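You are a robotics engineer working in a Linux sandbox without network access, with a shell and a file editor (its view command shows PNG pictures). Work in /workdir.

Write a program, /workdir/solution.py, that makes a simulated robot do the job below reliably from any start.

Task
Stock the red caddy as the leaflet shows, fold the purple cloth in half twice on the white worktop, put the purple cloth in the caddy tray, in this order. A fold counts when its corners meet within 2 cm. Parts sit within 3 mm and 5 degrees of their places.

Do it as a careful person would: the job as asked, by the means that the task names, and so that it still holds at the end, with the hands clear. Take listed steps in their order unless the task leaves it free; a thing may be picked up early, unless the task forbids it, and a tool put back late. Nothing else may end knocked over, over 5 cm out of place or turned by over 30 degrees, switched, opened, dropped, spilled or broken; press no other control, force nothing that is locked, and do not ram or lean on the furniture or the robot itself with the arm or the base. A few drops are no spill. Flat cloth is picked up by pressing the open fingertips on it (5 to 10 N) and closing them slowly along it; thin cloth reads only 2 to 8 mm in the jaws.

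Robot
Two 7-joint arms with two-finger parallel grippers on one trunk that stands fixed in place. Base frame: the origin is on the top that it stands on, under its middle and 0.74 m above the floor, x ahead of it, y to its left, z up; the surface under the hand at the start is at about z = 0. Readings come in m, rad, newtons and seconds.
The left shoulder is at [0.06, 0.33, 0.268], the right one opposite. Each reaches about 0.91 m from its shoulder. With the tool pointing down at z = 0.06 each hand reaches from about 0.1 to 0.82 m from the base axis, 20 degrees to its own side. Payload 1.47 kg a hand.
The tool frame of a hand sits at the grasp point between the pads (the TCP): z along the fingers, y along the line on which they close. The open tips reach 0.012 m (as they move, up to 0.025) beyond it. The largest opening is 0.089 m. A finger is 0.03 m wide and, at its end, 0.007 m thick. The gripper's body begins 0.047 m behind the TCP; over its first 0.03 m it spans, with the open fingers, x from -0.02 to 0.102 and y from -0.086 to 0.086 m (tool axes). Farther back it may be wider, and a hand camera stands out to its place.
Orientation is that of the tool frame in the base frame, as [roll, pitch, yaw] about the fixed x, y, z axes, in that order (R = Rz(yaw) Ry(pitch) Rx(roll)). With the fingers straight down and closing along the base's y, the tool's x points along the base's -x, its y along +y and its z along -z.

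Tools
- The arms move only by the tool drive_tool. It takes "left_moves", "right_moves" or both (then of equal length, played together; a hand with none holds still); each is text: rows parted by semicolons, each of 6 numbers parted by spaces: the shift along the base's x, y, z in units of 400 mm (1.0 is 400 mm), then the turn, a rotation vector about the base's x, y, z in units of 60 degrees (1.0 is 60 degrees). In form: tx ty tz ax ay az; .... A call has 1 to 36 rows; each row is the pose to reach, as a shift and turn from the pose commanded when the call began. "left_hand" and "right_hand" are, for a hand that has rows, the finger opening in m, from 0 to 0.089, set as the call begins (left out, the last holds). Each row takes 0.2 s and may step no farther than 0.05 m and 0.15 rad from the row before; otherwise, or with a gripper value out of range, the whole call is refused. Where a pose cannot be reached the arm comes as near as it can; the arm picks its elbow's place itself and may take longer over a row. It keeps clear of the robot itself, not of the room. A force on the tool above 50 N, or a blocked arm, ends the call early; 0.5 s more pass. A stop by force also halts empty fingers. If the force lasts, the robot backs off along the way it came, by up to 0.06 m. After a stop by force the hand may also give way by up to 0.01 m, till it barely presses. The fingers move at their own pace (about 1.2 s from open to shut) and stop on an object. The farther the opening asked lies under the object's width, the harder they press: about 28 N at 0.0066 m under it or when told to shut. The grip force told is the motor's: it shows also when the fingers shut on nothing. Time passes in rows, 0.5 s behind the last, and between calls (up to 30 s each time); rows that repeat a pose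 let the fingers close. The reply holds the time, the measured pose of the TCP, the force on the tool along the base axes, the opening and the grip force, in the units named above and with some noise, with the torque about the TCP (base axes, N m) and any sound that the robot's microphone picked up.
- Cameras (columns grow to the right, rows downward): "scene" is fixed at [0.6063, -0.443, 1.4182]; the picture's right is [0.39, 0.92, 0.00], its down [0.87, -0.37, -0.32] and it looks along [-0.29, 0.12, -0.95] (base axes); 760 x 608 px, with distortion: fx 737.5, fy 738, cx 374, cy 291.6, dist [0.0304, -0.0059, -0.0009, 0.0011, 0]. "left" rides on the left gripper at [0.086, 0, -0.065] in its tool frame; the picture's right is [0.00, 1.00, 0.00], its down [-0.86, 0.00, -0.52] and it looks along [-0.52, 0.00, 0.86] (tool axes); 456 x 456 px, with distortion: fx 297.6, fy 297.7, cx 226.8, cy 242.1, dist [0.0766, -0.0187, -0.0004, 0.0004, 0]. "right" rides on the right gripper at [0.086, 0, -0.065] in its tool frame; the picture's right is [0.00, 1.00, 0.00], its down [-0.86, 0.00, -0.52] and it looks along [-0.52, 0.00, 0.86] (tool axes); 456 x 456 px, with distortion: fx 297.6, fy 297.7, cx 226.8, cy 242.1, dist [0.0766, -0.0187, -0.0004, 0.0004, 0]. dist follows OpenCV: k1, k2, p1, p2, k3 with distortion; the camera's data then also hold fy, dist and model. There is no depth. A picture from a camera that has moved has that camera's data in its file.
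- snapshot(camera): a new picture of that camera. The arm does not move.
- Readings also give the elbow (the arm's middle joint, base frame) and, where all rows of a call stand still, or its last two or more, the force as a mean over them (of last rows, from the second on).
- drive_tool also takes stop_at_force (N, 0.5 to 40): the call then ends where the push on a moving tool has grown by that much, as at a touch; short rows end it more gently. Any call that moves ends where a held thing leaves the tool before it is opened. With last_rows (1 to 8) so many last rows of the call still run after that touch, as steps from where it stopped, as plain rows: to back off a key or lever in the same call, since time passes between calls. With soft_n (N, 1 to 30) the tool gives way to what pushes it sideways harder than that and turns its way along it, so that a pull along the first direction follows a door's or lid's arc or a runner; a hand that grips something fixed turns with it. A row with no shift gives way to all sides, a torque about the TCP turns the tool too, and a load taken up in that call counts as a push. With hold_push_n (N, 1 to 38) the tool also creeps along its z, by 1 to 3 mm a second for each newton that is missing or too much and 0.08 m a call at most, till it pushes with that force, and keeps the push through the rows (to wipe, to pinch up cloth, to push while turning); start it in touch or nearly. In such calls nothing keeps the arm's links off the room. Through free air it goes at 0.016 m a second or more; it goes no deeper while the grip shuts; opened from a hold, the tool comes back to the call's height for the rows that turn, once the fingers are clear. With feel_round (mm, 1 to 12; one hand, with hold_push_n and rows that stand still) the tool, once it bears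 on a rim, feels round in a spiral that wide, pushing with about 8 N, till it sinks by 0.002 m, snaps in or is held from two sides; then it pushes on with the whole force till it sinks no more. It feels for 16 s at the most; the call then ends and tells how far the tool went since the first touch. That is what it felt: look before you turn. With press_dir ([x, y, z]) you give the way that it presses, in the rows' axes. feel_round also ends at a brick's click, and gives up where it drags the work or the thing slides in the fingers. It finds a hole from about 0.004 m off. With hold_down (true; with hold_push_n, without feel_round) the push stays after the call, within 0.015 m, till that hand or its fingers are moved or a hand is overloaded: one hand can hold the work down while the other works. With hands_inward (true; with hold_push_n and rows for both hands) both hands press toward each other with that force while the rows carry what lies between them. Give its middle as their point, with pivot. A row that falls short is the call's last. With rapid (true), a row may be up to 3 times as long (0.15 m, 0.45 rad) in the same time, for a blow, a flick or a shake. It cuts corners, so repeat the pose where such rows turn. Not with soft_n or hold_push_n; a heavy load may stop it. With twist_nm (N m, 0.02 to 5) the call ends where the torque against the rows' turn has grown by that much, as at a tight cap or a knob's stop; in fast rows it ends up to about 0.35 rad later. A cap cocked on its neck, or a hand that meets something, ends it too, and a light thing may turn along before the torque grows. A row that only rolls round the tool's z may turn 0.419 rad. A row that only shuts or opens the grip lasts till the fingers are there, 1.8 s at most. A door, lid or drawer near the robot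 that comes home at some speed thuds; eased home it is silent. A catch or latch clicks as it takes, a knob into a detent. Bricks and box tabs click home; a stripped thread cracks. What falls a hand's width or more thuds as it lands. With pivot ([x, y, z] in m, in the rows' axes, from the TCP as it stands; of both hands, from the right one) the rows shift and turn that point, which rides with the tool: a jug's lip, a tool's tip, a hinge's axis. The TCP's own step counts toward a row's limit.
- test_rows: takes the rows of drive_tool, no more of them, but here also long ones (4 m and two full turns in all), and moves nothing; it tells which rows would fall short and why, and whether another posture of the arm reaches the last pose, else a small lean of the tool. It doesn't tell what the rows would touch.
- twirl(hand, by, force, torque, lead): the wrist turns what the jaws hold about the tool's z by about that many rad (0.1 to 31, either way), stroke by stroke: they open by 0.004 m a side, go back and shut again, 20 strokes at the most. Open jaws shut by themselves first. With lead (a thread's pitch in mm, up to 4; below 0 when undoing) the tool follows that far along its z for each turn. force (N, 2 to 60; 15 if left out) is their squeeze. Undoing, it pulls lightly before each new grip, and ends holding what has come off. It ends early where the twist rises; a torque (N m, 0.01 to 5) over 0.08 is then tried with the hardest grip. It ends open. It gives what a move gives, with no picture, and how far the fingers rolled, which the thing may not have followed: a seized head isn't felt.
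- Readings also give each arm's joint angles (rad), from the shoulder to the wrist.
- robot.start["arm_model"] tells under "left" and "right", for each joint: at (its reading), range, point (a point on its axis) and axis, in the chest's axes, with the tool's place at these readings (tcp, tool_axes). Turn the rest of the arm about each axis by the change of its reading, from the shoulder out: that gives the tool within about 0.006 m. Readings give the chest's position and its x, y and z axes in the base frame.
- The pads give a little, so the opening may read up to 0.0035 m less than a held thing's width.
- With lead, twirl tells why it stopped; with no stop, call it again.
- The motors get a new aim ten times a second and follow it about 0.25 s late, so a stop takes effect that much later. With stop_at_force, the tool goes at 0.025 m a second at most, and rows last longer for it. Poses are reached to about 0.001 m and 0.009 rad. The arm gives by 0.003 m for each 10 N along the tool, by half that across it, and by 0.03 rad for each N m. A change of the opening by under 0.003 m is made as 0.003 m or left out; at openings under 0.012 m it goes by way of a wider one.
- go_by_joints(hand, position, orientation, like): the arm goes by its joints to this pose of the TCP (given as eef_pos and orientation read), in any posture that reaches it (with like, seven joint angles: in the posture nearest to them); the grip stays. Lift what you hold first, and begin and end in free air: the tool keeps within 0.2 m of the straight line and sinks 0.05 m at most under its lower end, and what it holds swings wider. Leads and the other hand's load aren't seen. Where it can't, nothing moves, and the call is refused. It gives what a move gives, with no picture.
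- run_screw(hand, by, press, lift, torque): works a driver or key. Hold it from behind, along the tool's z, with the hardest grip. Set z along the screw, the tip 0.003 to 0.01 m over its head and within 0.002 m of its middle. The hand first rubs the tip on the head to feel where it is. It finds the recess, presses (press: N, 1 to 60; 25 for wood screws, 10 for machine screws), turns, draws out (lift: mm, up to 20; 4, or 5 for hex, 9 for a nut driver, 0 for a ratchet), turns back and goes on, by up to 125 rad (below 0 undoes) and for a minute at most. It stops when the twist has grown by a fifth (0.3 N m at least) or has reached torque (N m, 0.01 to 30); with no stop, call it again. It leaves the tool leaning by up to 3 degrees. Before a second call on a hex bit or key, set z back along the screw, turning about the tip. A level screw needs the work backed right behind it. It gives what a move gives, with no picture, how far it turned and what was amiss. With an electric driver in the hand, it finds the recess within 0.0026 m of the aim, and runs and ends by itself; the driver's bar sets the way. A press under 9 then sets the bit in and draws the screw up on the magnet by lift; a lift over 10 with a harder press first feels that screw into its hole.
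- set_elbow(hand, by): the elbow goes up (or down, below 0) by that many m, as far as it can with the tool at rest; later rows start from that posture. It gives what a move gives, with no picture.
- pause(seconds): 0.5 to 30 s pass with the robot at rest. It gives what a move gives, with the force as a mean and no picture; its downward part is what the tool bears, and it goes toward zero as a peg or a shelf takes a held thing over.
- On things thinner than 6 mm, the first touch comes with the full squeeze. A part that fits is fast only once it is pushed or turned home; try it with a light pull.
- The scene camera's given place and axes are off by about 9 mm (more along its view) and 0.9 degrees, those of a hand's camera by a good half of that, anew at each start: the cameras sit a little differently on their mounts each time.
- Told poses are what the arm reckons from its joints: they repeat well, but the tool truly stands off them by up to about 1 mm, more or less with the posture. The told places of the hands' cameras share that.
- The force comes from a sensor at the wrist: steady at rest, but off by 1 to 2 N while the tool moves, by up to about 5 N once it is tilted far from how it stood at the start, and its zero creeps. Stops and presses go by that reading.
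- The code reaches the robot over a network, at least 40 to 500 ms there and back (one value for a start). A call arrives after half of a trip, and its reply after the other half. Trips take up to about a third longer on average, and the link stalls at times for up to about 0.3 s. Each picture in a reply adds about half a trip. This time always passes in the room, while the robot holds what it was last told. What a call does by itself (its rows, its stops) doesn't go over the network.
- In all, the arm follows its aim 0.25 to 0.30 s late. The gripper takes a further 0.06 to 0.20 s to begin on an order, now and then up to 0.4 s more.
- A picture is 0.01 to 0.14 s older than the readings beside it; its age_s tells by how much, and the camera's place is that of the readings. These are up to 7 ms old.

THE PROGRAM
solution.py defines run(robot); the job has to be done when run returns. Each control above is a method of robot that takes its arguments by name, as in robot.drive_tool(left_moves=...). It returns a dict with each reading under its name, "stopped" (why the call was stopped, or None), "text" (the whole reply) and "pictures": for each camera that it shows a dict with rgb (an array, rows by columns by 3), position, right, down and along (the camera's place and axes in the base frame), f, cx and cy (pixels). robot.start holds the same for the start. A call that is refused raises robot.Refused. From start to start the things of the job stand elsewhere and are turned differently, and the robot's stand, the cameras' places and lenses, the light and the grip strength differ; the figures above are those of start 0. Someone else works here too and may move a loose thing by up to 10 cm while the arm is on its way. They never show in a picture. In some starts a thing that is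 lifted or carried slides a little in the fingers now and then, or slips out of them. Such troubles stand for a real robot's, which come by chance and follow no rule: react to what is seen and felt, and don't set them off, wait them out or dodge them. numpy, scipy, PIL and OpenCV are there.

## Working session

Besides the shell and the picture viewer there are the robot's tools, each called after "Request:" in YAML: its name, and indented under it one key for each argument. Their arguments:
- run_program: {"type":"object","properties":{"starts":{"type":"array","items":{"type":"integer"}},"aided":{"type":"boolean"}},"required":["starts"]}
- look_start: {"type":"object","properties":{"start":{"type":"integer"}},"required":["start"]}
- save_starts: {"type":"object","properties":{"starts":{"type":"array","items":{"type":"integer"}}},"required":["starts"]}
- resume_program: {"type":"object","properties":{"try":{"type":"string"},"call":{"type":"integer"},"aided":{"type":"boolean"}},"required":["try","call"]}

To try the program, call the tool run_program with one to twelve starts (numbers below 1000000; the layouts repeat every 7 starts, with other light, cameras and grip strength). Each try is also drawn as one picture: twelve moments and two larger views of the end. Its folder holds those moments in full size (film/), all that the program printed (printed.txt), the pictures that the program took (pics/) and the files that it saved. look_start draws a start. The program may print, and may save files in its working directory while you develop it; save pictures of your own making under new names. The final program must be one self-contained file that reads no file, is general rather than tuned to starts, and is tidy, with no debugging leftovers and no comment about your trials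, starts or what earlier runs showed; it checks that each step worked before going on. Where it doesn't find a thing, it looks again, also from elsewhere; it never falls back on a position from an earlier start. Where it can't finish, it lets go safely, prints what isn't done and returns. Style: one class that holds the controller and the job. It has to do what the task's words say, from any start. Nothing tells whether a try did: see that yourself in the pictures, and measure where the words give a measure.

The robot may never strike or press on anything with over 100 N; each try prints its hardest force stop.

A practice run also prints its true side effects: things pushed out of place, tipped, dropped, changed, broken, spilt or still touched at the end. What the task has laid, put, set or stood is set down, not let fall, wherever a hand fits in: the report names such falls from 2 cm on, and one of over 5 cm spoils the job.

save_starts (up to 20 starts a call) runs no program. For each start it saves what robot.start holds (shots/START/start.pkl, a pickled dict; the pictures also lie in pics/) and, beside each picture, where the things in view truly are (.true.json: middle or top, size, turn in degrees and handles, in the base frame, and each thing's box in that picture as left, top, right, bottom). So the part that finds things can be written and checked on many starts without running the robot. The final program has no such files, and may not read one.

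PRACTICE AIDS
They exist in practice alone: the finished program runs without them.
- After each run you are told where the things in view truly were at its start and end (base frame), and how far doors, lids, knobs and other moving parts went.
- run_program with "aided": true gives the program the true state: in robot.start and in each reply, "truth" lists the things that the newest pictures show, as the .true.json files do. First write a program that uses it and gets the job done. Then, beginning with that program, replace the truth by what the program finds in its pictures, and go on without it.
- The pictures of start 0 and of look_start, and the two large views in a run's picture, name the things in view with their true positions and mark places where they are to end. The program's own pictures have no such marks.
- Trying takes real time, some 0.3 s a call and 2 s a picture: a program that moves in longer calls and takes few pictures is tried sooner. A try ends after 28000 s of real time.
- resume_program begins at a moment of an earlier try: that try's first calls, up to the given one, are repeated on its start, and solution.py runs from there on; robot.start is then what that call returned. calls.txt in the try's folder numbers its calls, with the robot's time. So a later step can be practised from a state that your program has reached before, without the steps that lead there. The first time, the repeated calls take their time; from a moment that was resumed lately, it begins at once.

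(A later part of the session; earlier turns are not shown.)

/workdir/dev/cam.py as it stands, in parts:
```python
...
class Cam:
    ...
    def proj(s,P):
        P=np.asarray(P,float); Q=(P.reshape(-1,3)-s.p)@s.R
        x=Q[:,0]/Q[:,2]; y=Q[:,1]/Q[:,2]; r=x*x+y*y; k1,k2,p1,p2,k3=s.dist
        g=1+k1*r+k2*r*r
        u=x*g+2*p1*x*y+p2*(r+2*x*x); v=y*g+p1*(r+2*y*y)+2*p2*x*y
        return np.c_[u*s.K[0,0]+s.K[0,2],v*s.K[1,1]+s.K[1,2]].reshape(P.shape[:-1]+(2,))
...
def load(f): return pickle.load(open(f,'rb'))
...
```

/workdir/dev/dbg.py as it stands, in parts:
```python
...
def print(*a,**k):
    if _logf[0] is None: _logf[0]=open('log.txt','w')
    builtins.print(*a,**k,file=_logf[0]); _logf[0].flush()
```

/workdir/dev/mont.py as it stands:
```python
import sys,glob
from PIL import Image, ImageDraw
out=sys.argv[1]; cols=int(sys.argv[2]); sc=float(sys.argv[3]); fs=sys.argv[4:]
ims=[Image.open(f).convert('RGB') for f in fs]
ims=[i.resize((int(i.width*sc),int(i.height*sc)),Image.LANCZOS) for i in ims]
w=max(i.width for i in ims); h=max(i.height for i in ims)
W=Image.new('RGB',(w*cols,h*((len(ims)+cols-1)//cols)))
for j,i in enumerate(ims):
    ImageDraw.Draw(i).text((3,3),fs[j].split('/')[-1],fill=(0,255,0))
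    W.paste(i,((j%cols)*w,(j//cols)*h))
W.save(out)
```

Request:
run_program:
  starts: [24,25,26,27,28,29,30,31,32,33,34,35]
  aided: true

```text
start 24: the program ran to its end; ended at 147 s after 94 calls; force stops 0; side effects: none; picture: runs/011_start24/film.png
truly, at the start (base frame, m): cleaner can middle [0.204, -0.557, 0.067], turned 148.0 degrees; dye can middle [0.108, -0.674, 0.067], turned 88.0 degrees; developer can middle [0.174, -0.39, 0.067], turned 120.0 degrees; pocket lamp middle [0.205, -0.682, 0.052], turned 96.0 degrees; marking crayon middle [0.367, -0.449, 0.043], turned 64.0 degrees; purple cloth middle [0.227, -0.266, 0.019], its own corners [[0.198, -0.319, 0.001], [0.143, -0.22, 0.001], [0.334, -0.242, 0.001], [0.223, -0.389, 0.002]], 28% lying open; white worktop top [0.044, -0.24, 0.0], turned 90.0 degrees; caddy tray top [0.254, 0.095, 0.004], turned 90.0 degrees; clipboard middle [-0.148, -0.73, 0.009], turned 94.0 degrees; red caddy middle [0.217, 0.095, 0.021], turned 90.0 degrees
truly, at the end (base frame, m): cleaner can middle [0.107, -0.003, 0.071], turned -144.0 degrees; dye can middle [0.107, 0.058, 0.071], turned -115.0 degrees; developer can middle [0.107, 0.156, 0.071], turned -161.0 degrees; pocket lamp middle [0.209, -0.676, 0.052], turned 102.0 degrees; marking crayon middle [0.107, 0.204, 0.047], turned 0.0 degrees; purple cloth middle [0.227, -0.266, 0.019], its own corners [[0.198, -0.319, 0.001], [0.143, -0.22, 0.001], [0.334, -0.242, 0.001], [0.223, -0.389, 0.002]], 28% lying open; white worktop top [0.044, -0.24, 0.0], turned 90.0 degrees; caddy tray top [0.254, 0.095, 0.004], turned 90.0 degrees

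start 25: the program ran to its end; ended at 175 s after 101 calls; force stops 0; side effects: none; picture: runs/011_start25/film.png
truly, at the start (base frame, m): cleaner can middle [0.342, -0.459, 0.067], turned 99.0 degrees; dye can middle [0.081, -0.7, 0.067], turned 114.0 degrees; developer can middle [0.011, -0.541, 0.067], turned 148.0 degrees; pocket lamp middle [0.145, -0.571, 0.052], turned 84.0 degrees; marking crayon middle [0.195, -0.607, 0.043], turned 69.0 degrees; purple cloth middle [0.227, -0.266, 0.019], its own corners [[0.198, -0.319, 0.001], [0.143, -0.22, 0.001], [0.334, -0.242, 0.001], [0.223, -0.389, 0.002]], 28% lying open; white worktop top [0.044, -0.24, 0.0], turned 90.0 degrees; caddy tray top [0.254, 0.095, 0.004], turned 90.0 degrees; clipboard middle [-0.148, -0.73, 0.009], turned 94.0 degrees; red caddy middle [0.217, 0.095, 0.021], turned 90.0 degrees
truly, at the end (base frame, m): cleaner can middle [0.108, -0.004, 0.071], turned 134.0 degrees; dye can middle [0.107, 0.058, 0.071], turned -87.0 degrees; developer can middle [0.108, 0.157, 0.071], turned -64.0 degrees; pocket lamp middle [0.107, 0.108, 0.056], turned -120.0 degrees; marking crayon middle [0.107, 0.204, 0.047], turned 52.0 degrees; purple cloth middle [0.227, -0.266, 0.019], its own corners [[0.198, -0.319, 0.001], [0.143, -0.22, 0.001], [0.334, -0.242, 0.001], [0.223, -0.389, 0.002]], 28% lying open; white worktop top [0.044, -0.24, 0.0], turned 90.0 degrees; caddy tray top [0.254, 0.095, 0.004], turned 90.0 degrees

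start 26: the program ran to its end; ended at 171 s after 101 calls; force stops 0; side effects: none; picture: runs/011_start26/film.png
truly, at the start (base frame, m): cleaner can middle [0.207, -0.451, 0.067], turned 92.0 degrees; dye can middle [0.094, -0.624, 0.067], turned 150.0 degrees; developer can middle [0.216, -0.559, 0.067], turned 143.0 degrees; pocket lamp middle [0.243, -0.643, 0.052], turned 64.0 degrees; marking crayon middle [0.339, -0.518, 0.043], turned 58.0 degrees; purple cloth middle [0.227, -0.266, 0.019], its own corners [[0.198, -0.319, 0.001], [0.143, -0.22, 0.001], [0.334, -0.242, 0.001], [0.223, -0.389, 0.002]], 28% lying open; white worktop top [0.044, -0.24, 0.0], turned 90.0 degrees; caddy tray top [0.254, 0.095, 0.004], turned 90.0 degrees; red caddy middle [0.217, 0.095, 0.021], turned 90.0 degrees; clipboard middle [-0.148, -0.73, 0.009], turned 94.0 degrees
truly, at the end (base frame, m): cleaner can middle [0.107, -0.004, 0.071], turned 156.0 degrees; dye can middle [0.107, 0.057, 0.071], turned -52.0 degrees; developer can middle [0.107, 0.156, 0.071], turned -117.0 degrees; pocket lamp middle [0.107, 0.107, 0.056], turned -146.0 degrees; marking crayon middle [0.107, 0.204, 0.047], turned 19.0 degrees; purple cloth middle [0.227, -0.266, 0.019], its own corners [[0.198, -0.319, 0.001], [0.143, -0.22, 0.001], [0.334, -0.242, 0.001], [0.223, -0.389, 0.002]], 28% lying open; white worktop top [0.044, -0.24, 0.0], turned 90.0 degrees; caddy tray top [0.254, 0.095, 0.004], turned 90.0 degrees

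start 27: the program ran to its end; ended at 183 s after 101 calls; force stops 0; side effects: none; picture: runs/011_start27/film.png
truly, at the start (base frame, m): cleaner can middle [0.228, -0.463, 0.067], turned 131.0 degrees; dye can middle [0.075, -0.676, 0.067], turned 136.0 degrees; developer can middle [0.033, -0.518, 0.067], turned 167.0 degrees; pocket lamp middle [0.115, -0.518, 0.052], turned 96.0 degrees; marking crayon middle [0.355, -0.521, 0.043], turned 116.0 degrees; purple cloth middle [0.227, -0.266, 0.019], its own corners [[0.198, -0.319, 0.001], [0.143, -0.22, 0.001], [0.334, -0.242, 0.001], [0.223, -0.389, 0.002]], 28% lying open; white worktop top [0.044, -0.24, 0.0], turned 90.0 degrees; caddy tray top [0.254, 0.095, 0.004], turned 90.0 degrees; clipboard middle [-0.148, -0.73, 0.009], turned 94.0 degrees; red caddy middle [0.217, 0.095, 0.021], turned 90.0 degrees
truly, at the end (base frame, m): cleaner can middle [0.107, -0.003, 0.071], turned 179.0 degrees; dye can middle [0.108, 0.058, 0.071], turned -62.0 degrees; developer can middle [0.108, 0.157, 0.071], turned -50.0 degrees; pocket lamp middle [0.108, 0.108, 0.056], turned -100.0 degrees; marking crayon middle [0.107, 0.204, 0.047], turned 67.0 degrees; purple cloth middle [0.227, -0.266, 0.019], its own corners [[0.198, -0.319, 0.001], [0.143, -0.22, 0.001], [0.334, -0.242, 0.001], [0.223, -0.389, 0.002]], 28% lying open; white worktop top [0.044, -0.24, 0.0], turned 90.0 degrees; caddy tray top [0.254, 0.095, 0.004], turned 90.0 degrees

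start 28: the program ran to its end; ended at 169 s after 101 calls; force stops 0; side effects: none; picture: runs/011_start28/film.png
truly, at the start (base frame, m): cleaner can middle [0.195, -0.527, 0.067], turned 83.0 degrees; dye can middle [0.066, -0.681, 0.067], turned 103.0 degrees; developer can middle [0.158, -0.412, 0.067], turned 142.0 degrees; pocket lamp middle [0.325, -0.622, 0.052], turned 75.0 degrees; marking crayon middle [0.267, -0.491, 0.043], turned 96.0 degrees; purple cloth middle [0.227, -0.266, 0.019], its own corners [[0.198, -0.319, 0.001], [0.143, -0.22, 0.001], [0.334, -0.242, 0.001], [0.223, -0.389, 0.002]], 28% lying open; white worktop top [0.044, -0.24, 0.0], turned 90.0 degrees; caddy tray top [0.254, 0.095, 0.004], turned 90.0 degrees; clipboard middle [-0.148, -0.73, 0.009], turned 94.0 degrees; red caddy middle [0.217, 0.095, 0.021], turned 90.0 degrees
truly, at the end (base frame, m): cleaner can middle [0.108, -0.004, 0.071], turned 148.0 degrees; dye can middle [0.107, 0.058, 0.071], turned -93.0 degrees; developer can middle [0.107, 0.156, 0.071], turned -134.0 degrees; pocket lamp middle [0.107, 0.108, 0.056], turned -147.0 degrees; marking crayon middle [0.107, 0.204, 0.047], turned 53.0 degrees; purple cloth middle [0.227, -0.266, 0.019], its own corners [[0.198, -0.319, 0.001], [0.143, -0.22, 0.001], [0.334, -0.242, 0.001], [0.223, -0.389, 0.002]], 28% lying open; white worktop top [0.044, -0.24, 0.0], turned 90.0 degrees; caddy tray top [0.254, 0.095, 0.004], turned 90.0 degrees; leaflet middle [-0.212, 1.09, 0.133], turned 90.0 degrees

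start 29: the program ran to its end; ended at 179 s after 101 calls; force stops 0; side effects: none; picture: runs/011_start29/film.png
truly, at the start (base frame, m): cleaner can middle [0.162, -0.429, 0.067], turned 122.0 degrees; dye can middle [0.072, -0.643, 0.067], turned 143.0 degrees; developer can middle [-0.009, -0.491, 0.067], turned 146.0 degrees; pocket lamp middle [0.207, -0.605, 0.052], turned 119.0 degrees; marking crayon middle [0.259, -0.405, 0.043], turned 79.0 degrees; purple cloth middle [0.227, -0.266, 0.019], its own corners [[0.198, -0.319, 0.001], [0.143, -0.22, 0.001], [0.334, -0.243, 0.001], [0.223, -0.389, 0.002]], 28% lying open; white worktop top [0.044, -0.24, 0.0], turned 90.0 degrees; caddy tray top [0.255, 0.095, 0.004], turned 90.0 degrees; red caddy middle [0.217, 0.095, 0.021], turned 90.0 degrees; clipboard middle [-0.148, -0.73, 0.009], turned 94.0 degrees
truly, at the end (base frame, m): cleaner can middle [0.107, -0.003, 0.071], turned 176.0 degrees; dye can middle [0.107, 0.058, 0.071], turned -54.0 degrees; developer can middle [0.107, 0.158, 0.071], turned -56.0 degrees; pocket lamp middle [0.107, 0.107, 0.056], turned -89.0 degrees; marking crayon middle [0.107, 0.205, 0.047], turned 22.0 degrees; purple cloth middle [0.227, -0.266, 0.019], its own corners [[0.198, -0.319, 0.001], [0.143, -0.22, 0.001], [0.334, -0.243, 0.001], [0.223, -0.389, 0.002]], 28% lying open; white worktop top [0.044, -0.24, 0.0], turned 90.0 degrees; caddy tray top [0.255, 0.095, 0.004], turned 90.0 degrees

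start 30: the program ran to its end; ended at 166 s after 101 calls; force stops 0; side effects: none; picture: runs/011_start30/film.png
truly, at the start (base frame, m): cleaner can middle [0.177, -0.435, 0.067], turned 121.0 degrees; dye can middle [0.082, -0.662, 0.067], turned 121.0 degrees; developer can middle [0.086, -0.477, 0.067], turned 155.0 degrees; pocket lamp middle [0.163, -0.543, 0.052], turned 89.0 degrees; marking crayon middle [0.228, -0.609, 0.043], turned 125.0 degrees; purple cloth middle [0.227, -0.266, 0.019], its own corners [[0.198, -0.319, 0.001], [0.143, -0.22, 0.001], [0.334, -0.242, 0.001], [0.223, -0.389, 0.002]], 28% lying open; white worktop top [0.044, -0.24, 0.0], turned 90.0 degrees; caddy tray top [0.254, 0.095, 0.004], turned 90.0 degrees; clipboard middle [-0.148, -0.73, 0.009], turned 94.0 degrees; red caddy middle [0.217, 0.095, 0.021], turned 90.0 degrees
truly, at the end (base frame, m): cleaner can middle [0.107, -0.003, 0.071], turned 162.0 degrees; dye can middle [0.107, 0.058, 0.071], turned -76.0 degrees; developer can middle [0.107, 0.157, 0.071], turned -75.0 degrees; pocket lamp middle [0.107, 0.109, 0.056], turned -123.0 degrees; marking crayon middle [0.107, 0.204, 0.047], turned 105.0 degrees; purple cloth middle [0.227, -0.266, 0.019], its own corners [[0.198, -0.319, 0.001], [0.143, -0.22, 0.001], [0.334, -0.242, 0.001], [0.223, -0.389, 0.002]], 28% lying open; white worktop top [0.044, -0.24, 0.0], turned 90.0 degrees; caddy tray top [0.254, 0.095, 0.004], turned 90.0 degrees

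start 31: the program ran to its end; ended at 174 s after 101 calls; force stops 0; side effects: none; picture: runs/011_start31/film.png
truly, at the start (base frame, m): cleaner can middle [0.204, -0.557, 0.067], turned 148.0 degrees; dye can middle [0.108, -0.674, 0.067], turned 88.0 degrees; developer can middle [0.174, -0.39, 0.067], turned 120.0 degrees; pocket lamp middle [0.205, -0.682, 0.052], turned 96.0 degrees; marking crayon middle [0.367, -0.449, 0.043], turned 64.0 degrees; purple cloth middle [0.227, -0.266, 0.019], its own corners [[0.198, -0.319, 0.001], [0.143, -0.22, 0.001], [0.334, -0.242, 0.001], [0.223, -0.389, 0.002]], 28% lying open; white worktop top [0.044, -0.24, 0.0], turned 90.0 degrees; caddy tray top [0.254, 0.095, 0.004], turned 90.0 degrees; clipboard middle [-0.148, -0.73, 0.009], turned 94.0 degrees; red caddy middle [0.217, 0.095, 0.021], turned 90.0 degrees
truly, at the end (base frame, m): cleaner can middle [0.109, -0.003, 0.071], turned -145.0 degrees; dye can middle [0.107, 0.058, 0.071], turned -123.0 degrees; developer can middle [0.107, 0.156, 0.071], turned -162.0 degrees; pocket lamp middle [0.107, 0.106, 0.056], turned -104.0 degrees; marking crayon middle [0.107, 0.204, 0.047], turned 4.0 degrees; purple cloth middle [0.227, -0.266, 0.019], its own corners [[0.198, -0.319, 0.001], [0.143, -0.22, 0.001], [0.334, -0.242, 0.001], [0.223, -0.389, 0.002]], 28% lying open; white worktop top [0.044, -0.24, 0.0], turned 90.0 degrees; caddy tray top [0.254, 0.095, 0.004], turned 90.0 degrees

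start 32: the program ran to its end; ended at 200 s after 101 calls; force stops 0; side effects: none; picture: runs/011_start32/film.png
truly, at the start (base frame, m): cleaner can middle [0.342, -0.459, 0.067], turned 99.0 degrees; dye can middle [0.081, -0.7, 0.067], turned 114.0 degrees; developer can middle [0.011, -0.541, 0.067], turned 148.0 degrees; pocket lamp middle [0.145, -0.571, 0.052], turned 84.0 degrees; marking crayon middle [0.195, -0.607, 0.043], turned 69.0 degrees; purple cloth middle [0.227, -0.266, 0.019], its own corners [[0.198, -0.319, 0.001], [0.143, -0.22, 0.001], [0.334, -0.242, 0.001], [0.223, -0.389, 0.002]], 28% lying open; white worktop top [0.044, -0.24, 0.0], turned 90.0 degrees; caddy tray top [0.254, 0.095, 0.004], turned 90.0 degrees; clipboard middle [-0.148, -0.73, 0.009], turned 94.0 degrees; red caddy middle [0.217, 0.095, 0.021], turned 90.0 degrees
truly, at the end (base frame, m): cleaner can middle [0.107, -0.003, 0.071], turned 134.0 degrees; dye can middle [0.107, 0.058, 0.071], turned -84.0 degrees; developer can middle [0.107, 0.158, 0.071], turned -64.0 degrees; pocket lamp middle [0.107, 0.107, 0.056], turned -116.0 degrees; marking crayon middle [0.107, 0.204, 0.047], turned 52.0 degrees; purple cloth middle [0.227, -0.266, 0.019], its own corners [[0.198, -0.319, 0.001], [0.143, -0.22, 0.001], [0.334, -0.242, 0.001], [0.223, -0.389, 0.002]], 28% lying open; white worktop top [0.044, -0.24, 0.0], turned 90.0 degrees; caddy tray top [0.254, 0.095, 0.004], turned 90.0 degrees

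start 33: the program ran to its end; ended at 167 s after 101 calls; force stops 0; side effects: none; picture: runs/011_start33/film.png
truly, at the start (base frame, m): cleaner can middle [0.207, -0.451, 0.067], turned 92.0 degrees; dye can middle [0.094, -0.624, 0.067], turned 150.0 degrees; developer can middle [0.216, -0.559, 0.067], turned 142.0 degrees; pocket lamp middle [0.242, -0.643, 0.052], turned 64.0 degrees; marking crayon middle [0.339, -0.518, 0.043], turned 58.0 degrees; purple cloth middle [0.227, -0.266, 0.019], its own corners [[0.198, -0.319, 0.001], [0.143, -0.22, 0.001], [0.334, -0.243, 0.001], [0.223, -0.389, 0.002]], 28% lying open; clipboard middle [-0.148, -0.73, 0.009], turned 94.0 degrees; red caddy middle [0.217, 0.095, 0.021], turned 90.0 degrees
truly, at the end (base frame, m): cleaner can middle [0.109, -0.003, 0.071], turned 154.0 degrees; dye can middle [0.107, 0.057, 0.071], turned -54.0 degrees; developer can middle [0.108, 0.157, 0.071], turned -118.0 degrees; pocket lamp middle [0.107, 0.108, 0.056], turned -147.0 degrees; marking crayon middle [0.107, 0.204, 0.047], turned 11.0 degrees; purple cloth middle [0.227, -0.266, 0.019], its own corners [[0.198, -0.319, 0.001], [0.143, -0.22, 0.001], [0.334, -0.243, 0.001], [0.223, -0.389, 0.002]], 28% lying open; white worktop top [0.044, -0.24, 0.0], turned 90.0 degrees; caddy tray top [0.255, 0.095, 0.004], turned 90.0 degrees; leaflet middle [-0.211, 1.09, 0.133], turned 90.0 degrees

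start 34: the program ran to its end; ended at 207 s after 101 calls; force stops 0; side effects: none; picture: runs/011_start34/film.png
truly, at the start (base frame, m): cleaner can middle [0.228, -0.463, 0.067], turned 131.0 degrees; dye can middle [0.075, -0.676, 0.067], turned 136.0 degrees; developer can middle [0.033, -0.518, 0.067], turned 167.0 degrees; pocket lamp middle [0.115, -0.518, 0.052], turned 96.0 degrees; marking crayon middle [0.355, -0.521, 0.043], turned 116.0 degrees; purple cloth middle [0.227, -0.266, 0.019], its own corners [[0.198, -0.319, 0.001], [0.143, -0.22, 0.001], [0.334, -0.242, 0.001], [0.223, -0.389, 0.002]], 28% lying open; white worktop top [0.044, -0.24, 0.0], turned 90.0 degrees; caddy tray top [0.254, 0.095, 0.004], turned 90.0 degrees; red caddy middle [0.217, 0.095, 0.021], turned 90.0 degrees; clipboard middle [-0.148, -0.73, 0.009], turned 94.0 degrees
truly, at the end (base frame, m): cleaner can middle [0.108, -0.004, 0.071], turned 179.0 degrees; dye can middle [0.107, 0.057, 0.071], turned -61.0 degrees; developer can middle [0.108, 0.157, 0.071], turned -51.0 degrees; pocket lamp middle [0.107, 0.107, 0.056], turned -101.0 degrees; marking crayon middle [0.188, 0.298, 0.012], turned 32.0 degrees; purple cloth middle [0.227, -0.266, 0.019], its own corners [[0.198, -0.319, 0.001], [0.143, -0.22, 0.001], [0.334, -0.242, 0.001], [0.223, -0.389, 0.002]], 28% lying open; white worktop top [0.044, -0.24, 0.0], turned 90.0 degrees; caddy tray top [0.254, 0.095, 0.004], turned 90.0 degrees

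start 35: the program ran to its end; ended at 172 s after 101 calls; force stops 0; side effects: none; picture: runs/011_start35/film.png
truly, at the start (base frame, m): cleaner can middle [0.195, -0.527, 0.067], turned 83.0 degrees; dye can middle [0.066, -0.681, 0.067], turned 103.0 degrees; developer can middle [0.158, -0.412, 0.067], turned 142.0 degrees; pocket lamp middle [0.325, -0.622, 0.052], turned 75.0 degrees; marking crayon middle [0.267, -0.491, 0.043], turned 96.0 degrees; purple cloth middle [0.227, -0.266, 0.019], its own corners [[0.198, -0.319, 0.001], [0.143, -0.22, 0.001], [0.334, -0.242, 0.001], [0.223, -0.389, 0.002]], 28% lying open; white worktop top [0.044, -0.24, 0.0], turned 90.0 degrees; caddy tray top [0.254, 0.095, 0.004], turned 90.0 degrees; clipboard middle [-0.148, -0.73, 0.009], turned 94.0 degrees; red caddy middle [0.217, 0.095, 0.021], turned 90.0 degrees
truly, at the end (base frame, m): cleaner can middle [0.108, -0.003, 0.071], turned 145.0 degrees; dye can middle [0.107, 0.057, 0.071], turned -92.0 degrees; developer can middle [0.107, 0.157, 0.071], turned -129.0 degrees; pocket lamp middle [0.108, 0.107, 0.056], turned -148.0 degrees; marking crayon middle [0.107, 0.204, 0.047], turned 54.0 degrees; purple cloth middle [0.227, -0.266, 0.019], its own corners [[0.198, -0.319, 0.001], [0.143, -0.22, 0.001], [0.334, -0.242, 0.001], [0.223, -0.389, 0.002]], 28% lying open; white worktop top [0.044, -0.24, 0.0], turned 90.0 degrees; caddy tray top [0.254, 0.095, 0.004], turned 90.0 degrees; leaflet middle [-0.212, 1.09, 0.133], turned 90.0 degrees
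```

```bash
cd /workdir; grep -i "moved\|short\|refus\|sound\|left the tool\|not there" runs/011_*/log.txt | cut -c10-190
```

```text
start24/log.txt:  [118.3] gripped 3 drive_tool right [ 0.2044 -0.6814  0.2095] w 0.0 F [-0.8, 0.6, -0.6] q [-0.56 -0.33 -0.58  2.38 -0.2   1.06  0.17]  stopped in row 5 (right hand)
```

```bash
cd /workdir; grep -A6 "^pocket lamp" runs/011_start24/log.txt | cut -c1-260; grep -A9 "^marking" runs/011_start34/log.txt | cut -c1-200; for d in runs/011_*; do echo -n "${d: -2}: "; python3 - $d <<'EOF'
import sys,re
L=open(sys.argv[1]+'/log.txt').read()
g=re.findall(r'(gripped|lifted|above) t ([\d.]+) in hand \[([^\]]*)\] tilt (\d+)',L)
out=[];
for k,t,v,tl in g:
    v=[float(x) for x in v.split()]
    if k=='gripped': v0=v; out.append('|')
    else: out.append('%.0f/%.0f/%s'%(v[0]-v0[0],v[2]-v0[2],tl))
print(' '.join(out),' down',[round(float(x.split()[2])) for x in re.findall(r'down \[([^\]]*)\]',L)])
EOF
done; tail -12 runs/011_start34/calls.txt | cut -c1-150
```

```text
pocket lamp [ 0.205 -0.682  0.   ] r 0.381 lean 0 roll 0 clear 0.020
 q [-0.55 -0.29 -0.6   2.42 -0.19  0.98  0.16]
 grip 0.0335 20.6
   gripped t 116.7 in hand [ 0.459  -0.1779 42.6992] tilt 0 w 0.0335 F [-0.3, 0.2, 0.4]
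  [118.3] gripped 3 drive_tool right [ 0.2044 -0.6814  0.2095] w 0.0 F [-0.8, 0.6, -0.6] q [-0.56 -0.33 -0.58  2.38 -0.2   1.06  0.17]  stopped in row 5 (right hand): the held thing left the tool; the commanded pose is now the measured one
   lifted t 118.3 in hand [ -2.6106  -5.7443 157.5334] tilt 0 w 0.0 F [-0.8, 0.6, -0.6]
marking crayon [ 0.367 -0.449  0.   ] r 0.329 lean 0 roll 0 clear 0.020
marking crayon [ 0.355 -0.521  0.   ] r 0.351 lean 0 roll 0 clear 0.020
 q [-0.31 -0.36 -0.26  2.52 -0.11  0.97  0.08]
 grip 0.0236 27.9
   gripped t 181.4 in hand [ 0.2473  0.4829 38.0009] tilt 1 w 0.0236 F [0.1, -0.1, 0.0]
   lifted t 184.1 in hand [ 0.9061  0.4663 38.0003] tilt 1 w 0.0236 F [0.2, -0.3, -0.5]
   above t 192.8 in hand [ 2.0896 -0.8519 38.1078] tilt 1 w 0.0236 F [0.3, -0.2, -0.4]
 q [ 0.89  0.37  0.66  1.88 -0.27  0.98  3.06]
  down [ 0.3 -0.7 37.6] stopped in row 8 (right hand): the force [0.7, -0.1, 0.6]
  placed [ 81.   93.5 -35. ] 90
real 162.51007533073425
24: | 1/-1/0 -0/-0/0 | -0/0/0 -1/1/0 | 0/0/0 -1/2/1 | -3/115/0 | 1/1/0 1/0/0  down [0, 1, 1, 7]
25: | -0/-0/0 -1/0/0 | 0/0/0 1/-1/0 | 0/-0/0 2/6/2 | 0/-1/0 0/0/0 | 0/-0/0 0/0/0  down [0, 36, 7, 0, 6]
26: | 1/0/0 1/-0/0 | -0/-1/0 -1/-1/0 | 1/-1/0 1/-1/0 | -0/-0/0 -1/2/0 | -0/0/0 -0/-0/0  down [0, 0, 0, 2, 6]
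27: | 0/0/0 -0/0/0 | 0/-1/0 -0/0/0 | -0/-0/0 -0/-1/0 | -0/0/0 -1/-0/0 | 0/0/1 -1/0/1  down [0, 0, 1, 0, 6]
28: | 1/-0/0 1/0/0 | -1/1/0 -1/-0/0 | -0/-0/0 -0/-0/0 | -1/-0/0 -0/-1/0 | 0/-0/1 -0/0/1  down [0, 0, 0, 0, 6]
29: | -0/-1/0 -0/-0/0 | 0/-1/0 1/-1/0 | 0/0/0 -1/0/0 | -0/-0/0 1/1/0 | -0/0/0 -2/-0/0  down [0, 0, 0, 0, 6]
30: | -2/1/1 -2/1/1 | 0/-0/0 1/3/1 | 1/-1/0 0/1/0 | 0/-0/0 0/3/0 | 1/-0/0 1/-0/0  down [1, 3, 1, 3, 6]
31: | 1/-0/0 1/3/0 | 1/-1/0 -0/7/1 | -1/1/1 -2/0/0 | 1/-0/0 -0/-0/0 | 1/-0/0 0/0/0  down [2, 7, 0, 0, 8]
32: | 1/-0/0 -0/0/0 | 0/0/0 0/1/0 | -0/0/0 -1/-0/0 | -0/0/0 0/-1/0 | 0/-0/0 -0/-1/0  down [0, 1, 0, 0, 6]
33: | 0/0/0 1/1/0 | -1/0/0 -0/2/0 | 1/4/1 2/4/1 | 0/-0/0 0/-0/1 | 0/0/1 0/0/1  down [37, 2, 4, 0, 7]
34: | -1/0/0 0/-1/0 | 0/0/0 -0/-1/0 | 0/0/0 1/-0/0 | -0/-0/0 -1/0/0 | 1/-0/1 2/0/1  down [0, 0, 0, 0, 38]
35: | 1/0/0 2/1/1 | -0/-0/0 -0/0/0 | 0/0/0 1/1/0 | -1/-0/1 -0/-1/1 | 1/0/0 0/-0/0  down [2, 37, 1, 0, 6]
90 184.1 s drive_tool
91 184.5 s snapshot
92 190.9 s drive_tool
93 192.8 s drive_tool
94 193.2 s snapshot
95 195.9 s drive_tool
96 197.5 s drive_tool
97 198.8 s drive_tool
98 199.2 s snapshot
99 203.9 s go_by_joints
100 205.8 s drive_tool
101 206.2 s snapshot
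```

```bash
cd /workdir; cat > dev/colstat.py <<'EOF'
exec(open('/workdir/dev/cam.py').read())
import collections
S=collections.defaultdict(list)
for d in sorted(glob.glob('/workdir/runs/01[01]_*')):
    for f in sorted(glob.glob(d+'/s*.pkl')):
        p=load(f); c=Cam(p); im=cv2.blur(p['rgb'].astype(np.float32),(5,5))
        def samp(n,P):
            uv=c.proj(np.array(P,float)); 
            if (uv>10).all() and uv[0]<446 and uv[1]<300: S[n].append((d[-2:],p['hand'],im[int(uv[1]),int(uv[0])]))
        T={t['name']:t for t in p['truth']}
        if p['tag'] in('calL','calR'):
            samp('tray',[0.25,0.1,0.004]); samp('table',[0.33,-0.1,0]); samp('floor',[0.6,0.1,-0.74]); samp('block',[0.137,0.12,0.041])
        if p['tag'] in('end','survey','calL'): samp('cloth',[0.24,-0.31,0.015])
        if p['tag'].startswith('hover'):
            k=int(p['tag'][-1]); n=['cleaner can','dye can','developer can','pocket lamp','marking crayon'][k]
            q=np.array(T[n]['centre']); u=c.p-q; u[2]=0; u/=np.linalg.norm(u)
            samp(n,np.r_[q[:2],[0.115,0.115,0.115,0.04,0.04][k]]+u*[0.025,0.025,0.025,0.014,0.012][k])
for n,L in S.items():
    a=np.array([x[2] for x in L]); hsv=cv2.cvtColor((a/255)[None].astype(np.float32),cv2.COLOR_RGB2HSV)[0]; h=(hsv[:,0]+30)%360-30
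    pc=lambda v:np.round(np.percentile(v,[0,10,50,90,100]),2)
    print(f'{n:15s}',len(a),'H',np.round(pc(h)),'S',pc(hsv[:,1]),'V',pc(hsv[:,2]))
EOF
python3 dev/colstat.py; python3 dev/mont.py v/a.png 8 0.45 $(for d in runs/01[01]_*; do ls $d/pics/*right.png | sed -n 3p; done) $(for d in runs/01[01]_*; do ls $d/pics/*left.png | sed -n 2p; done)
```

```text
tray            128 H [ 1.  6.  7.  9. 11.] S [0.35 0.46 0.58 0.66 0.72] V [0.48 0.54 0.61 0.69 0.8 ]
table           43 H [ 25.  29.  34.  41. 187.] S [0.05 0.1  0.16 0.2  0.21] V [0.63 0.72 0.82 0.9  1.  ]
floor           32 H [ 0.  6. 20. 33. 35.] S [0.33 0.35 0.43 0.53 0.64] V [0.51 0.56 0.64 0.76 0.81]
cloth           32 H [252. 273. 290. 309. 319.] S [0.16 0.18 0.23 0.25 0.33] V [0.25 0.31 0.43 0.53 0.58]
block           96 H [  8.  20.  26.  35. 211.] S [0.04 0.09 0.15 0.21 0.24] V [0.19 0.23 0.26 0.31 0.36]
cleaner can     16 H [214. 216. 218. 220. 220.] S [0.3  0.45 0.5  0.55 0.58] V [0.25 0.31 0.39 0.45 0.48]
dye can         16 H [3. 5. 6. 7. 9.] S [0.58 0.66 0.68 0.71 0.72] V [0.3  0.32 0.38 0.43 0.47]
developer can   16 H [ 29.  31.  34.  37. 107.] S [0.04 0.23 0.31 0.35 0.37] V [0.38 0.41 0.5  0.72 0.79]
pocket lamp     16 H [36. 36. 38. 40. 44.] S [0.59 0.66 0.7  0.76 0.78] V [0.42 0.44 0.52 0.7  0.81]
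marking crayon  16 H [104. 107. 113. 120. 132.] S [0.41 0.42 0.44 0.47 0.48] V [0.32 0.34 0.38 0.43 0.46]
```

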